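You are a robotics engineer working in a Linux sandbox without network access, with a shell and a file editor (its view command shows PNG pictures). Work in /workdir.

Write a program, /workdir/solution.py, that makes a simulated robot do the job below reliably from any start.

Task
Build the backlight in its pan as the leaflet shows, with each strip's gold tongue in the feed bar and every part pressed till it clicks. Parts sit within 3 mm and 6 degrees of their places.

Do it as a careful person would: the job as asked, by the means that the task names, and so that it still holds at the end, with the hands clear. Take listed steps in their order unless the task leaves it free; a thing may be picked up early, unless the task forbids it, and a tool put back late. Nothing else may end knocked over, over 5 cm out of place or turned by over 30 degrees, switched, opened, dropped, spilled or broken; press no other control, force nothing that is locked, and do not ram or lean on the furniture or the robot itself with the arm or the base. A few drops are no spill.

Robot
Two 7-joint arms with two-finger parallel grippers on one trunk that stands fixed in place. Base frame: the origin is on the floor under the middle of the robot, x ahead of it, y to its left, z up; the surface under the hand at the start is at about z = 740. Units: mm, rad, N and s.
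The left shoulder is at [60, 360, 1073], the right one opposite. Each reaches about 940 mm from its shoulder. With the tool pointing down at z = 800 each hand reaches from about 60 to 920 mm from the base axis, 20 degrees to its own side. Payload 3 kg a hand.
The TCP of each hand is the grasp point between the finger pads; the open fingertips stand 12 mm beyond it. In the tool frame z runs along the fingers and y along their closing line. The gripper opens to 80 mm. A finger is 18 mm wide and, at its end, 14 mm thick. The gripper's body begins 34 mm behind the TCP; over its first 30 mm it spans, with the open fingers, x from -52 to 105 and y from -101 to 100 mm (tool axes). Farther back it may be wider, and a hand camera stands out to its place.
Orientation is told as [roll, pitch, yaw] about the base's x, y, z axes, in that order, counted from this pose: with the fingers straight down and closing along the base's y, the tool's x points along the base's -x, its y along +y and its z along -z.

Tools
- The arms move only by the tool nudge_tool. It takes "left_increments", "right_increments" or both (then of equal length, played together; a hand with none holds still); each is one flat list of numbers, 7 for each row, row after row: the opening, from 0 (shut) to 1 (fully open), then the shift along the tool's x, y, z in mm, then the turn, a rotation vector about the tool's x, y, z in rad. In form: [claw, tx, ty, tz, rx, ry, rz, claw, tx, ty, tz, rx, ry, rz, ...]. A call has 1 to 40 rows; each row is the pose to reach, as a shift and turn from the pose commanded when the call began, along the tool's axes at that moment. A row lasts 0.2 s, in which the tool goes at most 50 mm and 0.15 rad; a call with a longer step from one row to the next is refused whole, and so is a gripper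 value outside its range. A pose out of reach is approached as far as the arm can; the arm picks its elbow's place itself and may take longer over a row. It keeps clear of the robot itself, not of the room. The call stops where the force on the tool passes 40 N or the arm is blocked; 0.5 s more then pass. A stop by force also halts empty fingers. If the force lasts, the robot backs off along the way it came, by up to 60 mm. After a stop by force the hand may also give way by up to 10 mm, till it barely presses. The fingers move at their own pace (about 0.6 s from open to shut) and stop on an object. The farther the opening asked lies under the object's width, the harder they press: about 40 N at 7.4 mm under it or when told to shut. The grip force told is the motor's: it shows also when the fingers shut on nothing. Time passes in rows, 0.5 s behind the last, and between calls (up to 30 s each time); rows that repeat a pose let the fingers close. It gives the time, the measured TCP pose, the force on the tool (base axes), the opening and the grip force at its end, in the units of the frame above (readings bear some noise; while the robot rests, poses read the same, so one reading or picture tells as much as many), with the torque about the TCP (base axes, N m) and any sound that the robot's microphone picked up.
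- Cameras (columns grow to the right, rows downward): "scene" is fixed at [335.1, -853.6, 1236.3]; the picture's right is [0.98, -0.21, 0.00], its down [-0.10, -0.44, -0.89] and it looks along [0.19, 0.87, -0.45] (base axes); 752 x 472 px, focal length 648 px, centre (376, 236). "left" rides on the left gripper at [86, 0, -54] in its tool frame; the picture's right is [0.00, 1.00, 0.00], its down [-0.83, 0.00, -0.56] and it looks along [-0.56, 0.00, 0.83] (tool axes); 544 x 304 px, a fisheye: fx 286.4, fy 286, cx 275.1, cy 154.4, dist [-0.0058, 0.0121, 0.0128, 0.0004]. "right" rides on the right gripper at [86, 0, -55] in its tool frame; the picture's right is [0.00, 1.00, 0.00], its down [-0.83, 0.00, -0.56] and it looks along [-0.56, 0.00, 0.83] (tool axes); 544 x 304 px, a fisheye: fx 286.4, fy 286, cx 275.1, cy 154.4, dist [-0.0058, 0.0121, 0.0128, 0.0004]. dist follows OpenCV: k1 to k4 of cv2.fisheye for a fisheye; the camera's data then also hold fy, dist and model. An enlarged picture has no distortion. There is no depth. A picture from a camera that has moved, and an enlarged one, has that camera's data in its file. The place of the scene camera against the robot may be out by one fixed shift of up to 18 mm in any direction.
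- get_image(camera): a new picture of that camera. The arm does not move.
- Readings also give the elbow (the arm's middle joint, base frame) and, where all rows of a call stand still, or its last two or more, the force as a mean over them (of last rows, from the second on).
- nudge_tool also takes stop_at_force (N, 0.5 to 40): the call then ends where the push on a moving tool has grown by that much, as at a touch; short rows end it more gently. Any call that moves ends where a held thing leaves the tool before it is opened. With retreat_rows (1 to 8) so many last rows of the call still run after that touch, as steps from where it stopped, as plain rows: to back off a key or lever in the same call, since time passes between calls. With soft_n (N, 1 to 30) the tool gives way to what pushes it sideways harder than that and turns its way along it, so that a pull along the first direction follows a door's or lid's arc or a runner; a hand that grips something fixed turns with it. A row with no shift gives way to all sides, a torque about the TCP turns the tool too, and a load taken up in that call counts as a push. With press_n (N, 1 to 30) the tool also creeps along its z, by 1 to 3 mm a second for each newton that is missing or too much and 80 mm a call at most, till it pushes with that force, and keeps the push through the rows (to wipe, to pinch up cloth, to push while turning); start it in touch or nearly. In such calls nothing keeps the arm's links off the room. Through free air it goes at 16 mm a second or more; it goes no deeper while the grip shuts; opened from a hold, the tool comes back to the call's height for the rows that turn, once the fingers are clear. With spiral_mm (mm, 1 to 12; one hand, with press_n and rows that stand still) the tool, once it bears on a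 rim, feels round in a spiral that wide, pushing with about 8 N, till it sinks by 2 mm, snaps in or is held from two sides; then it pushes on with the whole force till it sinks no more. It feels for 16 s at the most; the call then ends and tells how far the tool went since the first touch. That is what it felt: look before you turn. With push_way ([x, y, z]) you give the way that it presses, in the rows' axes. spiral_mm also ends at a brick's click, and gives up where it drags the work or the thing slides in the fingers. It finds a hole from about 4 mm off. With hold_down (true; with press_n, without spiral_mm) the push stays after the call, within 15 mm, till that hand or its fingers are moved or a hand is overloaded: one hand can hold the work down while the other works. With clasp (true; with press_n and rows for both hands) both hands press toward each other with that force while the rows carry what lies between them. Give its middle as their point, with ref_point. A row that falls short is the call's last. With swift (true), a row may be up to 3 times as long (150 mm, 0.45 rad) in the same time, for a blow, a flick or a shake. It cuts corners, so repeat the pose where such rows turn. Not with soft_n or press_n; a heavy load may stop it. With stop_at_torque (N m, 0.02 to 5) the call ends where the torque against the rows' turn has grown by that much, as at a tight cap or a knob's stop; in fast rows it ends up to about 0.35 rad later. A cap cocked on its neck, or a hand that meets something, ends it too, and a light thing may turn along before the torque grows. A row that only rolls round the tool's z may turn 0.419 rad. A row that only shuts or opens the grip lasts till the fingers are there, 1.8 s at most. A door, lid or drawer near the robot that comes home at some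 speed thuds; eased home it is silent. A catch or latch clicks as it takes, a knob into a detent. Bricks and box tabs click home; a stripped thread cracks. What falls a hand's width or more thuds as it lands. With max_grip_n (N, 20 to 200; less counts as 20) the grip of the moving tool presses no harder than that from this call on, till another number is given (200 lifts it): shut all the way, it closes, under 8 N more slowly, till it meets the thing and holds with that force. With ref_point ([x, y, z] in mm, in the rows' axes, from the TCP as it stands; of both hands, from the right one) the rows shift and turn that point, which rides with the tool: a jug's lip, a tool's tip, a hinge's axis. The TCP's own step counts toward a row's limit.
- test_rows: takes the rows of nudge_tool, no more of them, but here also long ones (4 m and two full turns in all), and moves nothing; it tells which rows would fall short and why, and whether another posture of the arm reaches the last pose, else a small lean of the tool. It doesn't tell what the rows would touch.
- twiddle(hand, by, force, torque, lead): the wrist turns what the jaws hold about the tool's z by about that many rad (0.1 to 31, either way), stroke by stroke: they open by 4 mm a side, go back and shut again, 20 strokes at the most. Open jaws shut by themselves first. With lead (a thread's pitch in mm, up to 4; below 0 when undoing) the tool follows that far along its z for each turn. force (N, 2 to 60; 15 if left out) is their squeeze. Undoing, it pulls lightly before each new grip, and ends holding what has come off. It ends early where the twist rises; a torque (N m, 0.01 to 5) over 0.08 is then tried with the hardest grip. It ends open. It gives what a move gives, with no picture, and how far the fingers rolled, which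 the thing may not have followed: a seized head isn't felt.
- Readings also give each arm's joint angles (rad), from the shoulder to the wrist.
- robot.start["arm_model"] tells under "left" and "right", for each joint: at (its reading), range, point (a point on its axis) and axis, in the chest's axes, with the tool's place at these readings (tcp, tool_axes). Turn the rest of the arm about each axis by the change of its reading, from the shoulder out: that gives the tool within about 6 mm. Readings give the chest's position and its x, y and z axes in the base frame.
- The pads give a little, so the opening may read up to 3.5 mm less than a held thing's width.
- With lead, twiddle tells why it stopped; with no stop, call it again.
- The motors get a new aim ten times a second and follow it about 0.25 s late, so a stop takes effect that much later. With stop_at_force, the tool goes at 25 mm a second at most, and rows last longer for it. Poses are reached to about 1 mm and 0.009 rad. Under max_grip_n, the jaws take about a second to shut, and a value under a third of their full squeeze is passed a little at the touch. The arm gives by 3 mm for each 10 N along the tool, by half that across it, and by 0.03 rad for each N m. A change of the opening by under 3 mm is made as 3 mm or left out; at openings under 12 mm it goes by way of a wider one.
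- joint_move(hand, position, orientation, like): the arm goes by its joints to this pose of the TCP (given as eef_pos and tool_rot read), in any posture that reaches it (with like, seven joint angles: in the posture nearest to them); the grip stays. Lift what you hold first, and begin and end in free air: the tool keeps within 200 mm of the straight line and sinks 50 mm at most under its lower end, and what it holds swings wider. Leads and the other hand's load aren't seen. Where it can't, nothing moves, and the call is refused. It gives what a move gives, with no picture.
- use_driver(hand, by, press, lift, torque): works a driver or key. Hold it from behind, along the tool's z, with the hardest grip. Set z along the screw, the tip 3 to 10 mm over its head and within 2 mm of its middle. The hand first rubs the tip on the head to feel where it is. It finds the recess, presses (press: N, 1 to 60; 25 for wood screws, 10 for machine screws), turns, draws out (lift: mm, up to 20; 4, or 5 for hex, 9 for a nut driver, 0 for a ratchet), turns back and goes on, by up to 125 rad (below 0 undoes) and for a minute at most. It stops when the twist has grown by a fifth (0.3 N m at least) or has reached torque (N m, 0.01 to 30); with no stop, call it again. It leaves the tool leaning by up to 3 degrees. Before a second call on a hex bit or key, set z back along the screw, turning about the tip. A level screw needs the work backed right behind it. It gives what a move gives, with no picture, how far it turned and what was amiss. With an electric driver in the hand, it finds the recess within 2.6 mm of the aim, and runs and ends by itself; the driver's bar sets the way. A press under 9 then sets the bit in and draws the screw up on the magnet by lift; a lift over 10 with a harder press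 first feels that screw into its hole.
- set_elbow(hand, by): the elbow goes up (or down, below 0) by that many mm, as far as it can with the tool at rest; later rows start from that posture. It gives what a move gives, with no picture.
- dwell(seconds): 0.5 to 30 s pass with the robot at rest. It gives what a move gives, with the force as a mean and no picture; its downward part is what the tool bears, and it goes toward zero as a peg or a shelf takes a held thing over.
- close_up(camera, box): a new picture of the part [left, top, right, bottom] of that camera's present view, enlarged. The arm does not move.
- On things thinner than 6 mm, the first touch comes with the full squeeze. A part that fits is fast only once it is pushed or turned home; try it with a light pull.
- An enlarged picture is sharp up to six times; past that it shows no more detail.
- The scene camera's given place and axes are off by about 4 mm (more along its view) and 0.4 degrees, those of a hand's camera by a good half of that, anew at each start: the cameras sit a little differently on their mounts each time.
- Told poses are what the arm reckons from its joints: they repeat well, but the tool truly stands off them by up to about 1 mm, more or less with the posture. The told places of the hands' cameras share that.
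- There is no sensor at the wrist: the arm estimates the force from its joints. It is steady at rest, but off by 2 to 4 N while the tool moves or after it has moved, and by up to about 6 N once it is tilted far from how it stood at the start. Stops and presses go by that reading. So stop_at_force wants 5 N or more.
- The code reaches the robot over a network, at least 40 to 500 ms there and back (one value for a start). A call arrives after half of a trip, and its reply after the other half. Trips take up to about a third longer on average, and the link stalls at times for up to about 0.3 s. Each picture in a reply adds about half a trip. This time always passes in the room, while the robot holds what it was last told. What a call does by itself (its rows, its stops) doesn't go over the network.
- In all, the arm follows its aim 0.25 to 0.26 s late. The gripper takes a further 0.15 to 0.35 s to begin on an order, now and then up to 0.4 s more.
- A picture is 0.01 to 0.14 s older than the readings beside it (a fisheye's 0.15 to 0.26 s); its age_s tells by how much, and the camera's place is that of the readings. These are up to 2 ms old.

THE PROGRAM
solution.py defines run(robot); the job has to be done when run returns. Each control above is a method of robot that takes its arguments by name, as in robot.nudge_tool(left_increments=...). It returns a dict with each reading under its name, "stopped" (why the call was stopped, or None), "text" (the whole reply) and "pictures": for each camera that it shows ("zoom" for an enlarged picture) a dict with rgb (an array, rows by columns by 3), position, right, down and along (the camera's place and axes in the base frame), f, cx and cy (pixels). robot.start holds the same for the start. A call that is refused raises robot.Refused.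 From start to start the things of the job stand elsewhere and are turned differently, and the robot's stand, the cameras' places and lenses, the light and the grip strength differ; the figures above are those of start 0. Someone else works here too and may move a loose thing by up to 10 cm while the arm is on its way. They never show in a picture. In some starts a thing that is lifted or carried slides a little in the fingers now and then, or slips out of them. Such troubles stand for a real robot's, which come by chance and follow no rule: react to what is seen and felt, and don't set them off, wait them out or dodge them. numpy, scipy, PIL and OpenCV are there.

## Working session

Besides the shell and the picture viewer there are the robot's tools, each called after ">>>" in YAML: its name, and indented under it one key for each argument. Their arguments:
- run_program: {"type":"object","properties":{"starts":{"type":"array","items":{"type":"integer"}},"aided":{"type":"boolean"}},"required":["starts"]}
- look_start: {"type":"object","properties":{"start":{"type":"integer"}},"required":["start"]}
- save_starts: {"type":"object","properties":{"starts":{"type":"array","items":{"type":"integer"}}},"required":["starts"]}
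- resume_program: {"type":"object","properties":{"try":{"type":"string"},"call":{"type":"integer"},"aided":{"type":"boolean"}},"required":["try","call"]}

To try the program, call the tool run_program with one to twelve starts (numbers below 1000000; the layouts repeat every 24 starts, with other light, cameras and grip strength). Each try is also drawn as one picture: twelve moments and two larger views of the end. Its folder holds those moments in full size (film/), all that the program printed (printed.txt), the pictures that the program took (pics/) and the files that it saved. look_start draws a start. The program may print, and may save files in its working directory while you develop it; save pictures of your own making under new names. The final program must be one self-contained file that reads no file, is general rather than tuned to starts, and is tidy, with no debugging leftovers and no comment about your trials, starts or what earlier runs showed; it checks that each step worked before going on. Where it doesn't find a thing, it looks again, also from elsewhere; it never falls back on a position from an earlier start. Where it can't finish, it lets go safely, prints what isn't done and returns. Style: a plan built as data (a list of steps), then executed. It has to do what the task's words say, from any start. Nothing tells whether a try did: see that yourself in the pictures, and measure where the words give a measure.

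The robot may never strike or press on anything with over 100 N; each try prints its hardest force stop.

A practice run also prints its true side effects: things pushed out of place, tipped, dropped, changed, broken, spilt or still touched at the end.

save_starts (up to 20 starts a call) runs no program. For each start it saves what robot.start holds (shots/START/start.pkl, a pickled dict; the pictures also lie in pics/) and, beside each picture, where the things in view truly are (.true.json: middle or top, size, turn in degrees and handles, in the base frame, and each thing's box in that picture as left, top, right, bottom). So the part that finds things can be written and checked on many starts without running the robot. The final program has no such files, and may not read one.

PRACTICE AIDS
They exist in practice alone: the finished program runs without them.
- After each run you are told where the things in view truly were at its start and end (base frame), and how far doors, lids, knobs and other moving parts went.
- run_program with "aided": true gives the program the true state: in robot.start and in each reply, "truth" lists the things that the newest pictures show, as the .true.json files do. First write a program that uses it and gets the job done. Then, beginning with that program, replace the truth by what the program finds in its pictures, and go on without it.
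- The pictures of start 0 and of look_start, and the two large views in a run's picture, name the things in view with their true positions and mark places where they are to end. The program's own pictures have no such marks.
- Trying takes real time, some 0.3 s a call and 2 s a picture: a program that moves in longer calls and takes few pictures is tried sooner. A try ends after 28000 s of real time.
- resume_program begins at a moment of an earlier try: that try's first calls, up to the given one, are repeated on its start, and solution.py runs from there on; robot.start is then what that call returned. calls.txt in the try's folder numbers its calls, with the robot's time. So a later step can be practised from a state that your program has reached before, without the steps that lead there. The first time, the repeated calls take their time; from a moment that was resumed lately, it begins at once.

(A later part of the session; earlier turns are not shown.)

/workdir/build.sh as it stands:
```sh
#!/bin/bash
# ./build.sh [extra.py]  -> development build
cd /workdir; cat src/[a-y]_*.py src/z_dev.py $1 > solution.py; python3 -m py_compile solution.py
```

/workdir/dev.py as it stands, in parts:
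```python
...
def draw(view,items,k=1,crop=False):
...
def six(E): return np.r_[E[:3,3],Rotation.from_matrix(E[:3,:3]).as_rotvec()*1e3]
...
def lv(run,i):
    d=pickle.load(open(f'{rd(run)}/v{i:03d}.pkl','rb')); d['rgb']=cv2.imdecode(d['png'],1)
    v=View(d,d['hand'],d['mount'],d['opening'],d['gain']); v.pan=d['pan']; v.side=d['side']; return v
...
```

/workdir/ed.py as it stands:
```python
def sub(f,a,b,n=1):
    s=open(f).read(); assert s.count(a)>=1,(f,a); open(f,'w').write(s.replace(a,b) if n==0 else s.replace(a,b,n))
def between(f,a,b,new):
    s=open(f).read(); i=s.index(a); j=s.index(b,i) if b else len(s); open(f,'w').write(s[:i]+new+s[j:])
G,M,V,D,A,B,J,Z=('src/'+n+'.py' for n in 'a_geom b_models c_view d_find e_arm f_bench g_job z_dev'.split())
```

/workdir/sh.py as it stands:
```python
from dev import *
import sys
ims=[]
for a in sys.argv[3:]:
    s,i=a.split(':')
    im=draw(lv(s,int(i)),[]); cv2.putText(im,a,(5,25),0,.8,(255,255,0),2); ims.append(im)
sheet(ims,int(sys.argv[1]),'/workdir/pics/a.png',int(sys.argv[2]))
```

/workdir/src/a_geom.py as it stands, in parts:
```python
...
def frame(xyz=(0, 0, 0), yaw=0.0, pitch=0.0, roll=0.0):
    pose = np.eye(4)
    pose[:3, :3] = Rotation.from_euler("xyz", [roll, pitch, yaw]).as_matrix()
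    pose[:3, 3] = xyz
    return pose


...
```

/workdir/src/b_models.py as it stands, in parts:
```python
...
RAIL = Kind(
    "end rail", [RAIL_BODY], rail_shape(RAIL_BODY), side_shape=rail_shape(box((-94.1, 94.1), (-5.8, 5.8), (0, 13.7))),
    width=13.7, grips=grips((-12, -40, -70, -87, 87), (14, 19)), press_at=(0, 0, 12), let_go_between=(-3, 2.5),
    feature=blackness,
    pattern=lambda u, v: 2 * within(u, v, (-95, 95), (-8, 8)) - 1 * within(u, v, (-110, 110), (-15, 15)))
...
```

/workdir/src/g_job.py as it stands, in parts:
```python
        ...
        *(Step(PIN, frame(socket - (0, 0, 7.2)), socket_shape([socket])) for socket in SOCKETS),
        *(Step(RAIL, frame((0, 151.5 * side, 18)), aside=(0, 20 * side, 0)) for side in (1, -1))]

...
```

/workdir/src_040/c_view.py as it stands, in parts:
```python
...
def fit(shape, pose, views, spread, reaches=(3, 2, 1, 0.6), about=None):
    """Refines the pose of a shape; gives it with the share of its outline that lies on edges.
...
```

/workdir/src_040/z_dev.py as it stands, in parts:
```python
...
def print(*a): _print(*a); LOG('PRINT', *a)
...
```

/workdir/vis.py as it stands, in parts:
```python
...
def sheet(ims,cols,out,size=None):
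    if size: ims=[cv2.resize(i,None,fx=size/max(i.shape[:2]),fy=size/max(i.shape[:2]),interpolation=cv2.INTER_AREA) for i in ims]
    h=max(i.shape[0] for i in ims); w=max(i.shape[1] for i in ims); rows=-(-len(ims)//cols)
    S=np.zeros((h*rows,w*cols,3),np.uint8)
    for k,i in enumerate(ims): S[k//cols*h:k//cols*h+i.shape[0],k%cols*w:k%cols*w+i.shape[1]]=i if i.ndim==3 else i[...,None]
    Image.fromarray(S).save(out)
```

>>> run_program:
  starts: [303,304,305,306,310,311]

```text
start 303: the program ran to its end; ended at 608 s after 359 calls; force stops 0; side effects: none; picture: runs/046_start303/film.png
truly, at the start (base frame, mm): green feed bar middle [419.0, 40.0, 769.0], turned 0.0 degrees; short light strip middle [589.0, 104.0, 768.0], turned 0.0 degrees; short light strip middle [589.0, 150.0, 768.0], turned -180.0 degrees; short light strip middle [589.0, 196.0, 768.0], turned 0.0 degrees; short light strip middle [589.0, -284.0, 768.0], turned -180.0 degrees; white support pin middle [384.0, -214.0, 763.0], turned -179.0 degrees; white support pin middle [411.0, -205.0, 763.0], turned -87.0 degrees; white support pin middle [456.0, -384.0, 763.0], turned 126.0 degrees; white support pin middle [434.0, -83.0, 763.0], turned 38.0 degrees; white support pin middle [461.0, -234.0, 763.0], turned 136.0 degrees; black end rail middle [587.0, -332.0, 758.0], turned -90.0 degrees; black end rail middle [587.0, -378.0, 758.0], turned -90.0 degrees; green polish jar middle [422.0, 262.0, 769.0], turned -90.0 degrees; backlight pan middle [585.0, -90.0, 765.0], turned -90.0 degrees; red screen brush middle [418.0, 322.0, 785.0], turned -90.0 degrees; blue screen spray middle [422.0, -440.0, 795.0], turned -90.0 degrees
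truly, at the end (base frame, mm): green feed bar middle [419.0, 40.0, 769.0], turned 0.0 degrees; short light strip middle [589.0, 104.0, 768.0], turned 0.0 degrees; short light strip middle [589.0, 150.0, 768.0], turned -180.0 degrees; short light strip middle [589.0, 196.0, 768.0], turned 0.0 degrees; short light strip middle [589.0, -284.0, 768.0], turned -180.0 degrees; white support pin middle [384.0, -214.0, 763.0], turned -179.0 degrees; white support pin middle [411.0, -205.0, 763.0], turned -87.0 degrees; white support pin middle [456.0, -384.0, 763.0], turned 126.0 degrees; white support pin middle [434.0, -83.0, 763.0], turned 38.0 degrees; white support pin middle [461.0, -234.0, 763.0], turned 136.0 degrees; black end rail middle [584.0, 62.0, 776.0], turned -90.0 degrees; black end rail middle [585.0, -241.0, 776.0], turned 90.0 degrees; blue screen spray middle [422.0, -440.0, 795.0], turned -90.0 degrees; yellow swab tube middle [418.0, -498.0, 780.0], turned -90.0 degrees; red screen brush middle [418.0, 322.0, 785.0], turned -90.0 degrees; grey replacement remote middle [487.0, 555.0, 749.0], turned 2.0 degrees
error 1.2
end rail at (0, 152) of the pan: the end rail does not go into its seat
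error -1.2
end rail at (0, -152) of the pan: the right arm was stopped in row 6 (right hand): the force on the tool changed by as much as was asked; the commanded pose now lies on the row's line, as far along as the tool got
seated 2 real 704 cpu 30

start 304: the program ran to its end; ended at 277 s after 150 calls; force stops 0; side effects: none; picture: runs/046_start304/film.png
truly, at the start (base frame, mm): green feed bar middle [419.0, 90.0, 769.0], turned 0.0 degrees; short light strip middle [589.0, 154.0, 768.0], turned 0.0 degrees; short light strip middle [589.0, 200.0, 768.0], turned -180.0 degrees; short light strip middle [589.0, 246.0, 768.0], turned 0.0 degrees; short light strip middle [589.0, -234.0, 768.0], turned -180.0 degrees; white support pin middle [387.0, -314.0, 763.0], turned -148.0 degrees; white support pin middle [462.0, -292.0, 763.0], turned 171.0 degrees; white support pin middle [453.0, -336.0, 763.0], turned 168.0 degrees; white support pin middle [442.0, -49.0, 763.0], turned 7.0 degrees; white support pin middle [412.0, -33.0, 763.0], turned 161.0 degrees; black end rail middle [587.0, -282.0, 758.0], turned -90.0 degrees; black end rail middle [587.0, -328.0, 758.0], turned -90.0 degrees; green polish jar middle [422.0, 312.0, 769.0], turned -90.0 degrees; red screen brush middle [418.0, 372.0, 785.0], turned -90.0 degrees; screen care caddy middle [602.0, 385.0, 755.0], turned -90.0 degrees; blue screen spray middle [422.0, -390.0, 795.0], turned -90.0 degrees
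truly, at the end (base frame, mm): green feed bar middle [419.0, 90.0, 769.0], turned 0.0 degrees; short light strip middle [589.0, 154.0, 768.0], turned 0.0 degrees; short light strip middle [589.0, 200.0, 768.0], turned -180.0 degrees; short light strip middle [589.0, 246.0, 768.0], turned 0.0 degrees; short light strip middle [589.0, -234.0, 768.0], turned -180.0 degrees; white support pin middle [387.0, -314.0, 763.0], turned -148.0 degrees; white support pin middle [462.0, -292.0, 763.0], turned 171.0 degrees; white support pin middle [453.0, -336.0, 763.0], turned 168.0 degrees; white support pin middle [442.0, -49.0, 763.0], turned 7.0 degrees; white support pin middle [412.0, -33.0, 763.0], turned 161.0 degrees; black end rail middle [585.0, 111.0, 776.0], turned -90.0 degrees; black end rail middle [585.0, -192.0, 776.0], turned 90.0 degrees; yellow swab tube middle [418.0, -448.0, 780.0], turned -90.0 degrees; blue screen spray middle [422.0, -390.0, 795.0], turned -90.0 degrees; red screen brush middle [418.0, 372.0, 785.0], turned -90.0 degrees; green polish jar middle [422.0, 312.0, 769.0], turned -90.0 degrees
error -1.2
error 0
seated 2 real 346 cpu 23

start 305: the program ran to its end; ended at 636 s after 342 calls; force stops 0; side effects: none; picture: runs/046_start305/film.png
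truly, at the start (base frame, mm): green feed bar middle [419.0, 40.0, 769.0], turned 0.0 degrees; short light strip middle [589.0, 104.0, 768.0], turned 0.0 degrees; short light strip middle [589.0, 150.0, 768.0], turned -180.0 degrees; short light strip middle [589.0, 196.0, 768.0], turned 0.0 degrees; short light strip middle [589.0, -284.0, 768.0], turned -180.0 degrees; white support pin middle [388.0, 59.0, 763.0], turned -114.0 degrees; white support pin middle [419.0, -80.0, 763.0], turned -137.0 degrees; white support pin middle [461.0, -54.0, 763.0], turned -88.0 degrees; white support pin middle [384.0, -87.0, 763.0], turned 110.0 degrees; white support pin middle [427.0, -347.0, 763.0], turned 138.0 degrees; black end rail middle [587.0, -332.0, 758.0], turned -90.0 degrees; black end rail middle [587.0, -378.0, 758.0], turned -90.0 degrees; blue screen spray middle [422.0, -440.0, 795.0], turned -90.0 degrees; screen care caddy middle [602.0, 335.0, 755.0], turned -90.0 degrees; green polish jar middle [422.0, 262.0, 769.0], turned -90.0 degrees; red screen brush middle [418.0, 322.0, 785.0], turned -90.0 degrees
truly, at the end (base frame, mm): green feed bar middle [419.0, 40.0, 769.0], turned 0.0 degrees; short light strip middle [589.0, 104.0, 768.0], turned 0.0 degrees; short light strip middle [589.0, 150.0, 768.0], turned -180.0 degrees; short light strip middle [589.0, 196.0, 768.0], turned 0.0 degrees; short light strip middle [590.0, -289.0, 768.0], turned -175.0 degrees; white support pin middle [388.0, 59.0, 763.0], turned -114.0 degrees; white support pin middle [419.0, -80.0, 763.0], turned -137.0 degrees; white support pin middle [461.0, -54.0, 763.0], turned -88.0 degrees; white support pin middle [384.0, -87.0, 763.0], turned 110.0 degrees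; white support pin middle [427.0, -347.0, 763.0], turned 138.0 degrees; black end rail middle [592.0, -313.0, 758.0], turned 90.0 degrees; black end rail middle [585.0, 62.0, 776.0], turned -90.0 degrees; blue screen spray middle [422.0, -440.0, 795.0], turned -90.0 degrees; yellow swab tube middle [418.0, -498.0, 780.0], turned -90.0 degrees; red screen brush middle [418.0, 322.0, 785.0], turned -90.0 degrees; grey replacement remote middle [487.0, 555.0, 749.0], turned 2.0 degrees
error 1.2
end rail at (0, 152) of the pan: the end rail is no longer where it was seen
error -1.2
end rail at (0, -152) of the pan: the fingers did not get hold of the end rail
end rail at (0, -152) of the pan: the fingers met something on their way down to the end rail
end rail at (0, -152) of the pan: the fingers met something on their way down to the end rail
end rail at (0, -152) of the pan: the fingers met something on their way down to the end rail
end rail at (0, -152) of the pan: the fingers met something on their way down to the end rail
end rail at (0, -152) of the pan: the fingers met something on their way down to the end rail
end rail at (0, -152) of the pan: the fingers met something on their way down to the end rail
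end rail at (0, -152) of the pan: the end rail is no longer where it was seen
seated 1 real 614 cpu 55

start 306: the program ran to its end; ended at 542 s after 269 calls; force stops 0; side effects: none; picture: runs/046_start306/film.png
truly, at the start (base frame, mm): green feed bar middle [319.0, 140.0, 769.0], turned 0.0 degrees; short light strip middle [489.0, 204.0, 768.0], turned 0.0 degrees; short light strip middle [489.0, 250.0, 768.0], turned 180.0 degrees; short light strip middle [489.0, 296.0, 768.0], turned 0.0 degrees; short light strip middle [489.0, -184.0, 768.0], turned 180.0 degrees; white support pin middle [319.0, 7.0, 763.0], turned -4.0 degrees; white support pin middle [342.0, -103.0, 763.0], turned -137.0 degrees; white support pin middle [319.0, -249.0, 763.0], turned 68.0 degrees; white support pin middle [371.0, -253.0, 763.0], turned -162.0 degrees; white support pin middle [304.0, -75.0, 763.0], turned 130.0 degrees; black end rail middle [487.0, -232.0, 758.0], turned -90.0 degrees; black end rail middle [487.0, -278.0, 758.0], turned -90.0 degrees; orange dust blower middle [632.0, -355.0, 792.0], turned -90.0 degrees; red screen brush middle [318.0, 422.0, 785.0], turned -90.0 degrees; screen care caddy middle [502.0, 435.0, 755.0], turned -90.0 degrees; green polish jar middle [322.0, 362.0, 769.0], turned -90.0 degrees
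truly, at the end (base frame, mm): green feed bar middle [319.0, 140.0, 769.0], turned 0.0 degrees; short light strip middle [489.0, 204.0, 768.0], turned 0.0 degrees; short light strip middle [489.0, 250.0, 768.0], turned 180.0 degrees; short light strip middle [489.0, 296.0, 768.0], turned 0.0 degrees; short light strip middle [489.0, -184.0, 768.0], turned 180.0 degrees; white support pin middle [319.0, 7.0, 763.0], turned -4.0 degrees; white support pin middle [342.0, -103.0, 763.0], turned -137.0 degrees; white support pin middle [319.0, -249.0, 763.0], turned 68.0 degrees; white support pin middle [371.0, -253.0, 763.0], turned -162.0 degrees; white support pin middle [304.0, -75.0, 763.0], turned 130.0 degrees; black end rail middle [486.0, 161.0, 776.0], turned -90.0 degrees; black end rail middle [484.0, -142.0, 776.0], turned -91.0 degrees; red screen brush middle [318.0, 422.0, 785.0], turned -90.0 degrees; yellow swab tube middle [318.0, -398.0, 780.0], turned -90.0 degrees; blue screen spray middle [322.0, -340.0, 795.0], turned -90.0 degrees; green polish jar middle [322.0, 362.0, 769.0], turned -90.0 degrees
error 1.2
end rail at (0, 152) of the pan: the end rail does not go into its seat
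error -1.2
seated 2 real 628 cpu 27

start 310: the program ran to its end; ended at 286 s after 139 calls; force stops 0; side effects: none; picture: runs/046_start310/film.png
truly, at the start (base frame, mm): green feed bar middle [469.0, 90.0, 769.0], turned 0.0 degrees; short light strip middle [639.0, 154.0, 768.0], turned 0.0 degrees; short light strip middle [639.0, 200.0, 768.0], turned 180.0 degrees; short light strip middle [639.0, 246.0, 768.0], turned 0.0 degrees; short light strip middle [639.0, -234.0, 768.0], turned 180.0 degrees; white support pin middle [499.0, -172.0, 763.0], turned 137.0 degrees; white support pin middle [456.0, -159.0, 763.0], turned 93.0 degrees; white support pin middle [452.0, -314.0, 763.0], turned 85.0 degrees; white support pin middle [445.0, -30.0, 763.0], turned 42.0 degrees; white support pin middle [507.0, -42.0, 763.0], turned -94.0 degrees; black end rail middle [637.0, -282.0, 758.0], turned -90.0 degrees; black end rail middle [637.0, -328.0, 758.0], turned -90.0 degrees; red screen brush middle [468.0, 372.0, 785.0], turned -90.0 degrees; green polish jar middle [472.0, 312.0, 769.0], turned -90.0 degrees; screen care caddy middle [652.0, 385.0, 755.0], turned -90.0 degrees; backlight pan middle [635.0, -40.0, 765.0], turned -90.0 degrees
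truly, at the end (base frame, mm): green feed bar middle [469.0, 90.0, 769.0], turned 0.0 degrees; short light strip middle [639.0, 154.0, 768.0], turned 0.0 degrees; short light strip middle [639.0, 200.0, 768.0], turned -180.0 degrees; short light strip middle [639.0, 246.0, 768.0], turned 0.0 degrees; short light strip middle [639.0, -234.0, 768.0], turned -180.0 degrees; white support pin middle [499.0, -172.0, 763.0], turned 137.0 degrees; white support pin middle [456.0, -159.0, 763.0], turned 93.0 degrees; white support pin middle [452.0, -314.0, 763.0], turned 86.0 degrees; white support pin middle [445.0, -30.0, 763.0], turned 42.0 degrees; white support pin middle [507.0, -42.0, 763.0], turned -94.0 degrees; black end rail middle [634.0, 111.0, 776.0], turned -90.0 degrees; black end rail middle [636.0, -192.0, 776.0], turned -90.0 degrees; yellow swab tube middle [468.0, -448.0, 780.0], turned -90.0 degrees; blue screen spray middle [472.0, -390.0, 795.0], turned -90.0 degrees; red screen brush middle [468.0, 372.0, 785.0], turned -90.0 degrees; green polish jar middle [472.0, 312.0, 769.0], turned -90.0 degrees
error -1.2
error 0
seated 2 real 325 cpu 20

start 311: the program ran to its end; ended at 441 s after 205 calls; force stops 0; side effects: none; picture: runs/046_start311/film.png
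truly, at the start (base frame, mm): green feed bar middle [419.0, -10.0, 769.0], turned 0.0 degrees; short light strip middle [589.0, 54.0, 768.0], turned 0.0 degrees; short light strip middle [589.0, 100.0, 768.0], turned -180.0 degrees; short light strip middle [589.0, 146.0, 768.0], turned 0.0 degrees; short light strip middle [589.0, -334.0, 768.0], turned -180.0 degrees; white support pin middle [384.0, -315.0, 763.0], turned -165.0 degrees; white support pin middle [387.0, -410.0, 763.0], turned -78.0 degrees; white support pin middle [451.0, -89.0, 763.0], turned 31.0 degrees; white support pin middle [430.0, -417.0, 763.0], turned 164.0 degrees; white support pin middle [412.0, -293.0, 763.0], turned 7.0 degrees; black end rail middle [587.0, -382.0, 758.0], turned -90.0 degrees; black end rail middle [587.0, -428.0, 758.0], turned -90.0 degrees; blue screen spray middle [422.0, -490.0, 795.0], turned -90.0 degrees; yellow swab tube middle [418.0, -548.0, 780.0], turned -90.0 degrees; purple screen cloth middle [563.0, -550.0, 759.0], its own corners [[495.0, -459.0, 759.0], [568.0, -541.0, 741.0], [616.0, -595.0, 741.0], [592.0, -447.0, 740.0]], 24% lying open; orange dust blower middle [732.0, -505.0, 792.0], turned -90.0 degrees
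truly, at the end (base frame, mm): green feed bar middle [419.0, -10.0, 769.0], turned 0.0 degrees; short light strip middle [589.0, 54.0, 768.0], turned 0.0 degrees; short light strip middle [589.0, 100.0, 768.0], turned -180.0 degrees; short light strip middle [589.0, 146.0, 768.0], turned 0.0 degrees; short light strip middle [589.0, -334.0, 768.0], turned -180.0 degrees; white support pin middle [384.0, -315.0, 763.0], turned -165.0 degrees; white support pin middle [387.0, -410.0, 763.0], turned -78.0 degrees; white support pin middle [451.0, -89.0, 763.0], turned 31.0 degrees; white support pin middle [430.0, -417.0, 763.0], turned 164.0 degrees; white support pin middle [412.0, -293.0, 763.0], turned 7.0 degrees; black end rail middle [585.0, 12.0, 776.0], turned -90.0 degrees; black end rail middle [584.0, -291.0, 776.0], turned 90.0 degrees; blue screen spray middle [422.0, -490.0, 795.0], turned -90.0 degrees; yellow swab tube middle [418.0, -548.0, 780.0], turned -90.0 degrees; grey replacement remote middle [487.0, 505.0, 749.0], turned 2.0 degrees; red screen brush middle [418.0, 272.0, 785.0], turned -90.0 degrees
error 1.2
error -1.2
end rail at (0, -152) of the pan: the right arm was stopped in row 6 (right hand): the force on the tool changed by as much as was asked; the commanded pose now lies on the row's line, as far along as the tool got
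seated 2 real 514 cpu 24
```

```bash
cd /workdir && cp final_040.py solution.py; for s in 303 304 306 310 311; do echo == $s; grep -E "threaded|down|press|PRINT|option|hold|of the pan$" runs/046_start$s/log.txt | sed 's/  */ /g; s/\[ /[/g' | cut -c1-110 | head -24; done
```

```text
== 303
[v19 c42] end rail at (0, 152) of the pan
[v19 c42] option 1.4 right [-12. 14.] [-10.52 -241.63 14. 0. -0. ] [-12. 151.5 32. 0. -0. ]
[v21 c56] hold [0.32 0.5 4.06 -0.84 69.34 -8.02] 0.74
[v21 c61] threaded [0.11 -0.04 7.47 0.71 -2.2 4.77] [-2.9 2.6 7.2]
[v21 c62] down 8.06 [1.94 -0.46 7.93 2.72 -4.2 4.76] False
[v22 c64] hold [0.23 -0.07 0.26 -0. 15.37 -9.94] 0.71
[v22 c69] threaded [0.48 0.33 7.93 0.62 -2.89 5.04] [-2. 1.5 3.3]
[v22 c70] down 8.04 [2.77 -0. 7.88 2.17 -0.86 0.07] False
[v23 c72] hold [0.17 -0.17 -1.08 0.24 -2.62 -3.48] 0.71
[v23 c77] threaded [0.04 0.16 5.39 0.71 7.5 0.03] [-3.1 1.1 3.1]
[v23 c78] down 4.88 [0.69 0.13 4.78 3.38 7.52 -3.96] False
[v24 c80] hold [-0.03 0.05 0.7 -0.23 12.33 1.91] 0.74
[v24 c85] threaded [-0.16 0.43 5.44 4.3 3.85 -0.12] [-0.8 1.5 1.9]
[v24 c86] down 5.1 [1. 0.3 5.02 3.3 6.85 -0.11] False
[v25 c88] hold [0.38 -0.12 -0.99 -0.47 8.39 2.19] 0.78
[v25 c90] threaded [-0.82 0.36 4.94 -1. 3.27 -5.93] [-2.6 -1.3 -0.3]
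[v25 c91] down 4.53 [1.64 0.33 4.51 -0.9 0.27 -4.95] False
[v26 c93] hold [-1.2 0.19 0.87 -0.71 15.33 2.39] 0.71
[v26 c98] threaded [-0.46 0.27 5.68 3.43 6.58 -1.82] [-0.5 2.8 2.2]
[v26 c99] down 4.78 [-0.28 -0.06 4.7 5.19 6.58 -3.81] False
[v27 c101] hold [0.01 0.02 -0.62 -0.61 7.16 -1.99] 0.75
[v27 c106] threaded [-0.78 -0.31 6.53 0.76 -6.26 -3.99] [-1.9 -4.5 4.3]
[v27 c107] down 6.47 [1.22 1.16 6.41 0.51 -4.25 -5.97] False
[v28 c109] hold [0.01 0.03 0.75 -0.27 -4.41 2.88] 0.78
== 304
[v19 c42] end rail at (0, 152) of the pan
[v19 c42] option 1.61 right [-12. 14.] [-10.03 -241.6 14. 0. -0. ] [-12. 151.5 32. 0. -0. ]
[v21 c56] hold [0.41 0.29 4.04 -0.66 66.58 -5.5 ] 0.77
[v21 c59] threaded [0.12 0.42 6.03 1.51 11.29 -0.84] [-0.5 -0.9 5.7]
[v21 c60] down 4.32 [-1. 0.42 4.4 5.51 11.29 -0.86] False
[v22 c62] hold [0.39 0. 0.39 0. 26.38 -1.9 ] 0.66
[v22 c66] threaded [0.65 -0.48 6.44 2.65 16.67 -0.89] [0.3 0.2 5.9]
[v22 c67] down 4.88 [-0.09 -0.47 4.96 2.47 14.67 -2.88] False
[v23 c69] hold [-1.18 -0.15 -0.85 0.08 9.28 2.18] 0.7
[v23 c74] threaded [0.32 0.23 5.47 -2.01 4.94 4. ] [0.9 0.1 2.7]
[v23 c75] down 4.17 [-1.81 0.14 4.32 -1.21 8.95 2.02] False
[v24 c77] hold [0.07 0.03 -0.18 -0.3 10.42 -1. ] 0.75
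[v24 c80] threaded [-0.14 -0.02 5.22 4.43 0.37 0.27] [1.4 -1.9 3. ]
[v24 c81] down 3.97 [-1.17 0.09 4.13 4.21 5.37 -1.72] False
[v25 c83] hold [-0.05 0.02 -0.32 -0.12 15.51 0.63] 0.71
[v25 c88] threaded [-0.56 0.09 4.54 5.77 -2.12 -3.38] [-2.2 1.2 -1.1]
[v25 c89] down 3.33 [-0.79 0. 3.62 7.78 6.88 -3.4 ] False
[v26 c91] hold [0.21 -0.04 -0.53 -0.23 -3.06 0.55] 0.7
[v26 c93] threaded [0.93 0.05 3.97 -6.02 1.83 0.58] [0.5 0.4 0.9]
[v26 c94] down 2.96 [-1.5 0.16 3.02 -6.02 1.83 0.58] False
[v27 c96] hold [-0.06 0.02 0.68 -0.22 5.65 0.37] 0.76
[v27 c101] threaded [-0.09 -0.28 4.5 -1.65 0.48 -2.24] [-0.5 -4. 0.9]
[v27 c102] down 3.65 [-0.89 0.83 3.84 0.35 2.48 -2.24] False
[v28 c104] hold [0.08 -0.03 -0.65 -0.07 -1.29 0.15] 0.75
== 306
[v19 c42] end rail at (0, 152) of the pan
[v19 c42] option 2.12 right [-12. 14.] [-10.98 -242.01 14. -0. -0. ] [-12. 151.5 32. 0. -0. ]
[v21 c55] hold [0.53 0.19 2.39 -0.75 38.06 -4.67] 0.9
[v21 c60] threaded [-0.82 -0.51 4.27 -7.61 2.7 2.33] [-2. 1.6 2.3]
[v21 c61] down 3.33 [0.84 -0.11 3.3 -7.54 5.69 4.34] False
[v22 c63] hold [0.2 -0.12 -0.06 0.02 13.26 -2.33] 0.88
[v22 c68] threaded [-1.35 -0.06 4.8 3.46 -0.03 0.62] [-1.3 -1. 1.4]
[v22 c69] down 3.73 [1. -0.06 3.71 -0.44 1.97 2.62] False
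[v23 c71] hold [-0.73 -0.02 -0.08 -0.67 3.41 -0.05] 0.85
[v23 c76] threaded [-0.43 -0.13 4.4 -1.27 2.37 -0.48] [-0.9 -0.4 -0.7]
[v23 c77] down 3.57 [0.12 -0.13 3.53 -1.37 5.37 -2.48] False
[v24 c79] hold [0.76 0.12 -0.24 -0.58 -1.17 -1.71] 0.83
[v24 c81] threaded [-0.24 0.06 4.43 -5.72 -2.8 0.19] [-1.8 0.2 0.9]
[v24 c82] down 3.41 [0.7 -0.15 3.38 -3.62 8.2 2.19] False
[v25 c84] hold [0.16 -0.02 0.09 -0.45 7.27 0.45] 0.85
[v25 c89] threaded [-0.14 0.21 5.81 7.01 -9.51 3.38] [-0.2 -0.5 4.6]
[v25 c90] down 5.89 [2.96 0.01 5.79 5.01 -7.51 3.36] False
[v26 c92] hold [-0.12 -0.04 -0.59 -0.19 -20.84 -1.61] 0.88
[v26 c97] threaded [-0.84 0.11 3.8 2.78 -5.36 2.13] [1.4 -0.1 -0.1]
[v26 c98] down 3.06 [-0.37 0. 3.03 2.78 -2.36 2.12] False
[v27 c100] hold [0.03 -0.02 0.51 0. 12.23 1.07] 0.9
[v27 c105] threaded [-0.82 -0.17 3.96 -4.36 0.86 0.03] [0.1 -2.5 0.5]
[v27 c106] down 3.51 [0.76 1.13 3.49 -5.36 7.86 0.03] False
[v28 c108] hold [-0.7 0.01 0.32 -0.63 7.07 0.6 ] 0.76
== 310
[v19 c42] end rail at (0, 152) of the pan
[v19 c42] option 2.35 right [-12. 14.] [-10.29 -241.38 14. -0. -0. ] [-12. 151.5 32. -0. -0. ]
[v21 c55] hold [0.44 0.33 2.82 -0.55 54.51 -6. ] 0.69
[v21 c60] threaded [0.18 0.25 6.32 -7.12 6.53 6.5 ] [-4. -1.5 1.9]
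[v21 c61] down 4.42 [-0.33 0.25 4.45 -5.22 4.54 4.49] False
[v22 c63] hold [0.35 0. 0.69 -0.21 32.23 -5.14] 0.69
[v22 c67] threaded [0.47 -0.11 5.4 -0.46 4.79 -1.79] [0.7 4.3 2.3]
[v22 c68] down 5.02 [0.04 -0. 5.09 -1.46 3.79 -1.79] False
[v23 c70] hold [0.22 -0.18 -1.21 -0.24 9.16 0.91] 0.74
[v23 c75] threaded [2.41 -0.06 5.8 4.79 0.94 -5.87] [4.1 1.8 -0.1]
[v23 c76] down 5.11 [0.53 -0.15 5.03 3.98 -5.05 -3.87] False
[v24 c78] hold [0.33 0.11 -0.25 -0.37 -5.69 0.1 ] 0.8
[v24 c83] threaded [1.72 0.05 5.12 -1.96 -1.74 0.41] [4.1 -1.4 -0.7]
[v24 c84] down 3.46 [0.66 0.06 3.41 -1.05 2.26 -0.58] False
[v25 c86] hold [0.16 -0.1 0.04 0.09 8.69 -0.73] 0.84
[v25 c91] threaded [1.01 0.01 4.32 0.37 -2.05 2.03] [0.8 0.2 -1.3]
[v25 c92] down 3.2 [1.19 -0.08 3.22 1.26 4.95 1.04] False
[v26 c94] hold [0.15 -0.02 0.08 -0.07 9.61 -0.01] 0.77
[v26 c99] threaded [3.35 0.35 7.19 1.26 3.56 1.53] [9. 0.9 1.8]
[v26 c100] down 3.62 [0.62 0.27 3.44 1.5 -6.44 3.51] False
[v27 c102] hold [-1.23 -0.1 -2.07 -0.07 18.71 0.75] 0.82
[v27 c104] threaded [0.8 -0.75 4.39 -2.73 -4.72 -4.91] [-1.5 -3.5 0. ]
[v27 c105] down 1.26 [-0.01 0.56 1.31 -2.01 -7.72 -6.89] False
[v27 c112] press 24 0.11 [0.72 0.13] 1 [0.6 -0.1 0.2]
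== 311
[v19 c42] end rail at (0, 152) of the pan
[v19 c42] option 1.39 right [-12. 14.] [-10.05 -241.08 14. 0. -0. ] [-12. 151.5 32. -0. -0. ]
[v21 c52] hold [0.8 0.33 2.6 -0.35 37.92 -12.46] 0.74
[v21 c54] threaded [-0.92 -0.12 4.77 -0.27 5.25 -6.96] [0.4 1.4 3.3]
[v21 c55] down 4.23 [0.65 -0.13 4.2 -4.22 7.27 -5.95] False
[v22 c57] hold [0.25 0.18 1.13 -0.5 30.55 0.97] 0.69
[v22 c62] threaded [-1.11 -0.01 5.34 6.52 7.82 1.17] [-2.1 2.6 4.8]
[v22 c63] down 4.94 [0.77 0.08 4.94 6.65 9.83 3.15] False
[v23 c65] hold [0.33 -0.16 -0.83 0.08 10.41 -4.93] 0.7
[v23 c70] threaded [-0.54 -0.07 5.25 1.01 0.23 1.46] [0.7 3. 3.1]
[v23 c71] down 4.18 [-0.01 0.41 4.15 -0.08 -0.77 0.46] False
[v24 c73] hold [-0.74 -0.12 -1.44 0.14 0.63 -0.14] 0.75
[v24 c78] threaded [-0.91 0.57 4.03 -3.94 -2.14 0.26] [-3.4 0.6 2. ]
[v24 c79] down 2.84 [0.79 0.43 2.78 -2.26 1.86 -3.73] False
[v25 c81] hold [-0.08 0.01 -0.02 -0.16 3.5 2.59] 0.7
[v25 c86] threaded [-1.12 0.17 3.84 0.25 -1.66 -4.87] [-3.2 0.9 1.3]
[v25 c87] down 3.03 [1.22 0.35 3.04 2.25 1.34 -4.88] False
[v26 c89] hold [0.03 0.04 0.09 0.1 0.53 1.95] 0.69
[v26 c94] threaded [-0.31 0.38 4.24 0.77 3.89 2.01] [-1.7 -0.4 1.3]
[v26 c95] down 2.5 [-0.46 0.17 2.44 2.77 8.89 1.99] False
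[v26 c101] press 24 0.17 [0.18 -0.23] 1 [-0.8 -0.5 2.7]
[v26 c102] end rail at (0, -152) of the pan
[v26 c102] option 5.41 right [-40. 14.] [-38.99 -287.09 14. 0. -0. ] [-40. -151.5 32. -0. -0. ]
[v28 c117] hold [-2.27 -0.43 3.18 0.7 52.96 4.12] 0.69
```

```bash
cd /workdir && cmp final_040.py solution.py; export OMP_NUM_THREADS=1 OPENBLAS_NUM_THREADS=1; cat dev.py | head -50; cat t33.py | head -30; python sh.py 3 640 046_303:21 046_311:28 045_303:51
```

```text
import glob,pickle,time
exec(''.join(open(f).read() for f in sorted(glob.glob('/workdir/src/[a-y]_*.py'))))
from vis import load,sheet
np.set_printoptions(precision=2,suppress=True,linewidth=200)
def told(p): T=np.eye(4); T[:3]=np.column_stack([p['right'],p['down'],p['along'],p['position']]); return T
def readpose(r,h): return frame(r[h+'_eef_pos'],*r[h+'_tool_rot'][::-1])
def tmount(s,h):
    d=pickle.load(open(f'/workdir/shots/{s}/start.pkl','rb')); return inv(readpose(d,h))@told(d['pictures'][h])
def mkview(p,h,tm,mount=None): return View(p,readpose(p['read'],h),tm if mount is None else mount,p['read'][h+'_gripper_width'],1)
def draw(view,items,k=1,crop=False):
    im=cv2.resize(np.clip(255*(view.rgb/255)**.8,0,255).astype(np.uint8),None,fx=k,fy=k,interpolation=cv2.INTER_CUBIC); U=[]
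    for pose,shape in items:
        T=inv(view.camera)@pose; e=Edges(view,T,shape,.6); ok=(e.weight>.3)&(abs(e.misses(T))<3)
        for u,o in zip(view.pixels(apply(T,e.points)),ok):
            u=(u+.5)*k-.5; U.append(u); cv2.circle(im,tuple(np.rint(u).astype(int)),1 if k>1 else 0,(0,255,255) if o else (255,0,0),-1)
    if crop and U:
        a=np.maximum(np.min(U,0)-25,0).astype(int); b=(np.max(U,0)+25).astype(int); im=im[a[1]:b[1],a[0]:b[0]]
    return im[::-1,::-1].copy()

NOM=np.array([[0,0.827,0.5622,-85.62],[1,0,0,0],[0,0.5622,-0.827,54.16],[0,0,0,1]])
def six(E): return np.r_[E[:3,3],Rotation.from_matrix(E[:3,:3]).as_rotvec()*1e3]
def LOG(*a): print(*[np.round(x, 2) if isinstance(x, (float, np.floating, np.ndarray, list)) else x for x in a])
SHOW=[0]
def DEBUG(name,pan,found):
    if SHOW[0]: print(name,(lambda t:' '.join(t.split()).replace('[ ','['))(' | '.join(f"{(inv(pan)@p)[:3,3].round().astype(int)} {np.degrees(angles(p)).round().astype(int)} {s:.2f}" for p,s in sorted(found,key=lambda r:-r[1])[:SHOW[0]])))
def rd(n): return glob.glob(f'/workdir/runs/{n}*' if '_' not in n else f'/workdir/runs/{n.replace("_","_start")}')[0]
def lv(run,i):
    d=pickle.load(open(f'{rd(run)}/v{i:03d}.pkl','rb')); d['rgb']=cv2.imdecode(d['png'],1)
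    v=View(d,d['hand'],d['mount'],d['opening'],d['gain']); v.pan=d['pan']; v.side=d['side']; return v
def show(run,ids,cols=4,size=450):
    ims=[]
    for i in ids:
        im=draw(lv(run,i),[]); cv2.putText(im,str(i),(5,25),0,.8,(255,255,0),2); ims.append(im)
    sheet(ims,cols,'/workdir/pics/a.png',size)
from dev import *
R=pickle.load(open('st7.pkl','rb'))
C=[c for c in R['bar'] if c['hold'] and c['opt'][1:3]==[0,7.2] and c['run']>'020']
res=[]
for c in C:
    v=lv(c['run'],c['v'][0]); t=time.time()
    pads=v.hand_pose@frame((0,0,-8)); grip=frame((c['at'][0],0,7.2+c['at'][2]),pitch=c['at'][4]/1e3); pose=v.hand_pose@inv(grip)
    slides = [frame((x, 0, z), pitch=pitch) for x in (0, 5, -5) for pitch in (0, 0.08, -0.08, 0.2, -0.2) for z in (0, -3, -6)]
    f,s=best_fit((fit(BAR.held_shape,pads@s@inv(pads)@pose,[v],(2,.3,2,.005,.04,.015),about=pads) for s in slides),.8)
    res.append(np.r_[six(inv(v.hand_pose)@f@grip),s,time.time()-t])
print(len(res)); print(np.percentile(res,[0,5,50,95,100],axis=0))
```

View /workdir/pics/a.png

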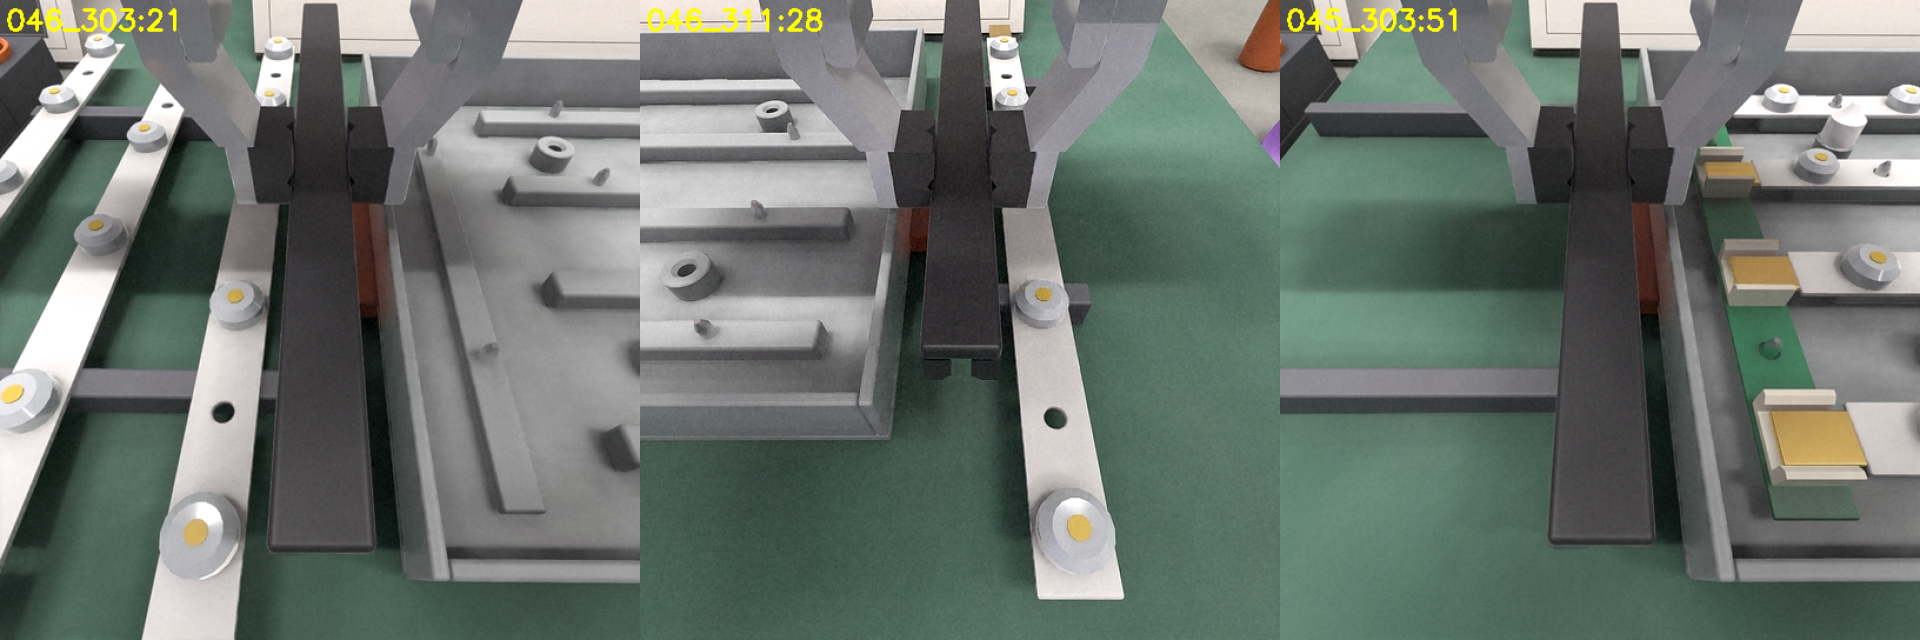

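```bash
cd /workdir && export OMP_NUM_THREADS=1 OPENBLAS_NUM_THREADS=1; for s in 310; do awk '/end rail at \(0, -152\) of the pan$/{f=1} f' runs/045_start$s/log.txt | grep -E "down|press|PRINT|hold|  at|pre |  pan" | sed 's/  */ /g; s/\[ /[/g' | cut -c1-90 | head -20; done; echo; grep -E "PRINT|survey|option|  at|gripped" runs/046_start305/log.txt | sed 's/  */ /g; s/\[ /[/g; s/ pin(.*//' | cut -c1-170 | head -20; cat > t34.py <<'E'
from dev import *
ims=[]
for run,i,gx in (('045_310',53,-40),('045_310',58,-40),('045_303',55,-40)):
    v=lv(run,i); pads=v.hand_pose@frame((0,0,-8)); grip=frame((gx,0,14)); pose=v.hand_pose@inv(grip)
    f,s=fit(RAIL.shape,pose,[v],(2,.3,2,.005,.04,.015),about=pads)
    print(six(inv(v.hand_pose)@f@grip),s); im=draw(v,[(f,RAIL.shape)],2,True); ims.append(im)
sheet(ims,3,'/workdir/pics/a.png',800)
E
python t34.py
```

```text
[v52 c346] pre [0.39 -0.19 0.22 0.03 4.21 -0.62] 0.96
[v52 c350] at [-0.32 0.11 0.05 1.97 0.79 1.01]
[v53 c354] hold [-1.81 0.23 2.73 -1.26 46.44 -4.34] 0.75
[v53 c354] pan [-0.15 -0.35 0.89 0. 0. -0.04] 0.89
[v53 c359] down 4.34 [0.34 0.38 4.33 -2.97 -3.33 3.5 ] False
[v54 c361] hold [0.03 -0.02 0.24 -0.8 -1.55 0.16] 0.74
[v54 c361] pan [0.31 0. 1.02 0. 0. 0.07] 0.93
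[v54 c365] down 4.33 [0.24 0.36 4.35 0.18 -6.87 2.61] False
[v55 c367] hold [-0.03 0.01 0.06 -0.83 1.71 0.01] 0.78
[v55 c367] pan [-0.18 -0.17 1.08 0. 0. -1.44] 0.87
[v55 c372] down 4.39 [-0.63 0.25 4.39 -3.95 -1.19 -3.95] False
[v56 c374] hold [0.06 -0. -0.06 -0.51 -1.97 0.98] 0.75
[v56 c374] pan [-0.08 0.25 0.87 0. 0. -0.43] 0.9
[v56 c379] down 4.51 [0.5 0.4 4.49 -0.53 -2.17 -4.54] False
[v57 c381] hold [-0.03 0.01 0.09 -0.7 -1.25 -0.48] 0.76
[v57 c381] pan [-0.35 -0.19 1.24 0. 0. 0.35] 0.88
[v57 c384] down 4.18 [1.71 0.3 4.16 -1.93 -2.39 1.61] False
[v58 c386] hold [-0.09 -0. 0.05 -0.56 2.46 -0.41] 0.77
[v58 c386] pan [0.25 -0.04 1.12 0. 0. 0.73] 0.87
[v58 c391] down 4.24 [-1.1 0.14 4.24 -1.52 -1.93 0.49] False

[v19 c42] survey rail(2,-242,0) rail(2,-288,0) trip(4,-194,13) trip(4,194,12) trip(4,240,11) trip(4,286,11) bar(-166,130,12)
[v19 c42] option 1.4 right [-12. 14.] [-10.09 -241.81 14. 0. -0. ] [-12. 151.5 32. 0. -0. ]
[v20 c45] PRINT end rail at (0, 152) of the pan: the end rail is no longer where it was seen
[v30 c67] survey rail(2,-288,0) rail(-56,-218,0) trip(4,-194,13) trip(4,194,13) trip(4,240,13) trip(4,286,13) bar(-166,130,12)
[v30 c68] option 3.19 right [-40. 14.] [-38.04 -288.17 14. 0. -0. ] [-40. 151.5 32. 0. -0. ]
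[v31 c81] at [0.17 -0.12 -0.19 0.11 -4.17 2.53]
[v31 c82] gripped 13.4 [-0. -0.22 0.1 3. 9. -0.01]
[v32 c94] option 5.82 right [-87. 14.] [-142.86 -218.6 14. 0. -0. ] [-24.9 89.35 248.2 0. -0. ]
[v32 c95] option 5.82 right [-87. 14.] [-142.86 -218.6 14. 0. -0. ] [-24.9 89.35 248.2 0. -0. ]
[v33 c106] at [-0.16 -0.22 0.81 -0.17 -2.89 2.65]
[v33 c107] gripped 13.2 [-0. -0.32 0. 9. -3. 1.01]
[v33 c112] option 4.68 right [12. 19.] [19. -196. 31. -3.14 -0. ] [-12. -151.5 37. 0. -0. ]
[v34 c119] at [-0.57 -0.14 0.62 -2.07 -2.99 2.82]
[v34 c120] gripped 0.0 [0.1 0.06 -1. -0. 0. -0. ]
[v34 c121] PRINT end rail at (0, -152) of the pan: the fingers did not get hold of the end rail
[v44 c144] survey rail(7,-223,0) trip(4,-194,13) trip(4,194,11) trip(4,240,11) trip(4,286,11) bar(-166,130,12)
[v44 c145] option 54.95 right [-12. 14.] [-5.08 -222.5 14. -0.01 -0. ] [-25.45 89.6 248.2 0. -0. ]
[v45 c153] at [0.03 0.5 17.8 -2.05 -0.31 3.12]
[v45 c153] PRINT end rail at (0, -152) of the pan: the fingers met something on their way down to the end rail
[v55 c175] survey rail(7,-223,0) trip(4,240,12) trip(4,194,13) trip(4,286,12) trip(4,-194,13) bar(-166,130,12)
[-1.21  0.24  2.73 -1.28 44.32 -5.49] 0.7632996632996633
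[-0.98  0.21  2.58 -1.15 43.74 -5.07] 0.7818181818181817
[ 0.06 -0.02  0.68 -0.19  7.06  1.52] 0.8985739750445633
```

View /workdir/pics/a.png

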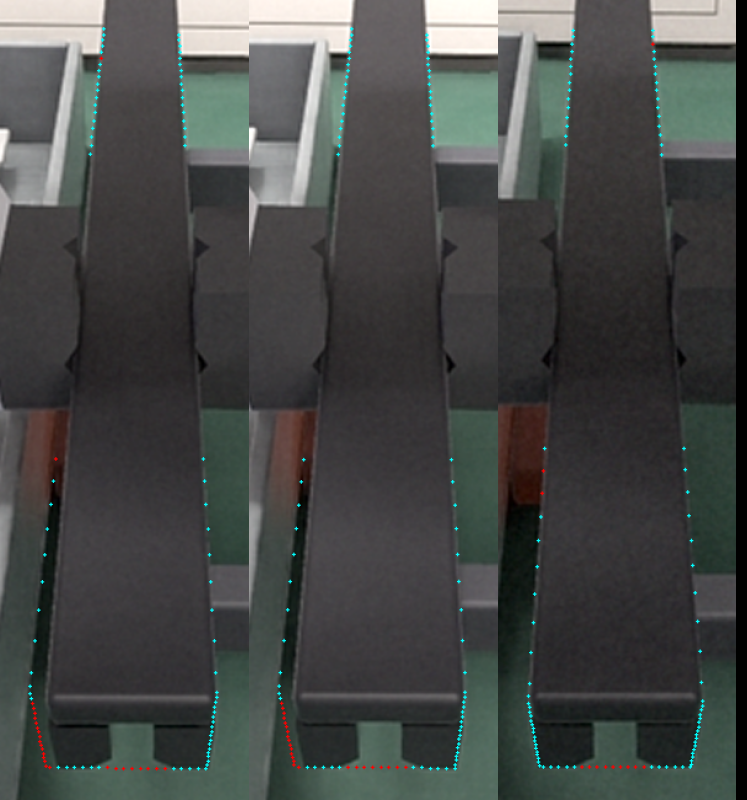

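```bash
cd /workdir && python - <<'E'
from ed import *
sub(J,'aside=(0, 20 * side, 0)','aside=(0, 30 * side, 0)')
E
./final.sh && ./build.sh
```

```text
unused set()
1684 lines
```

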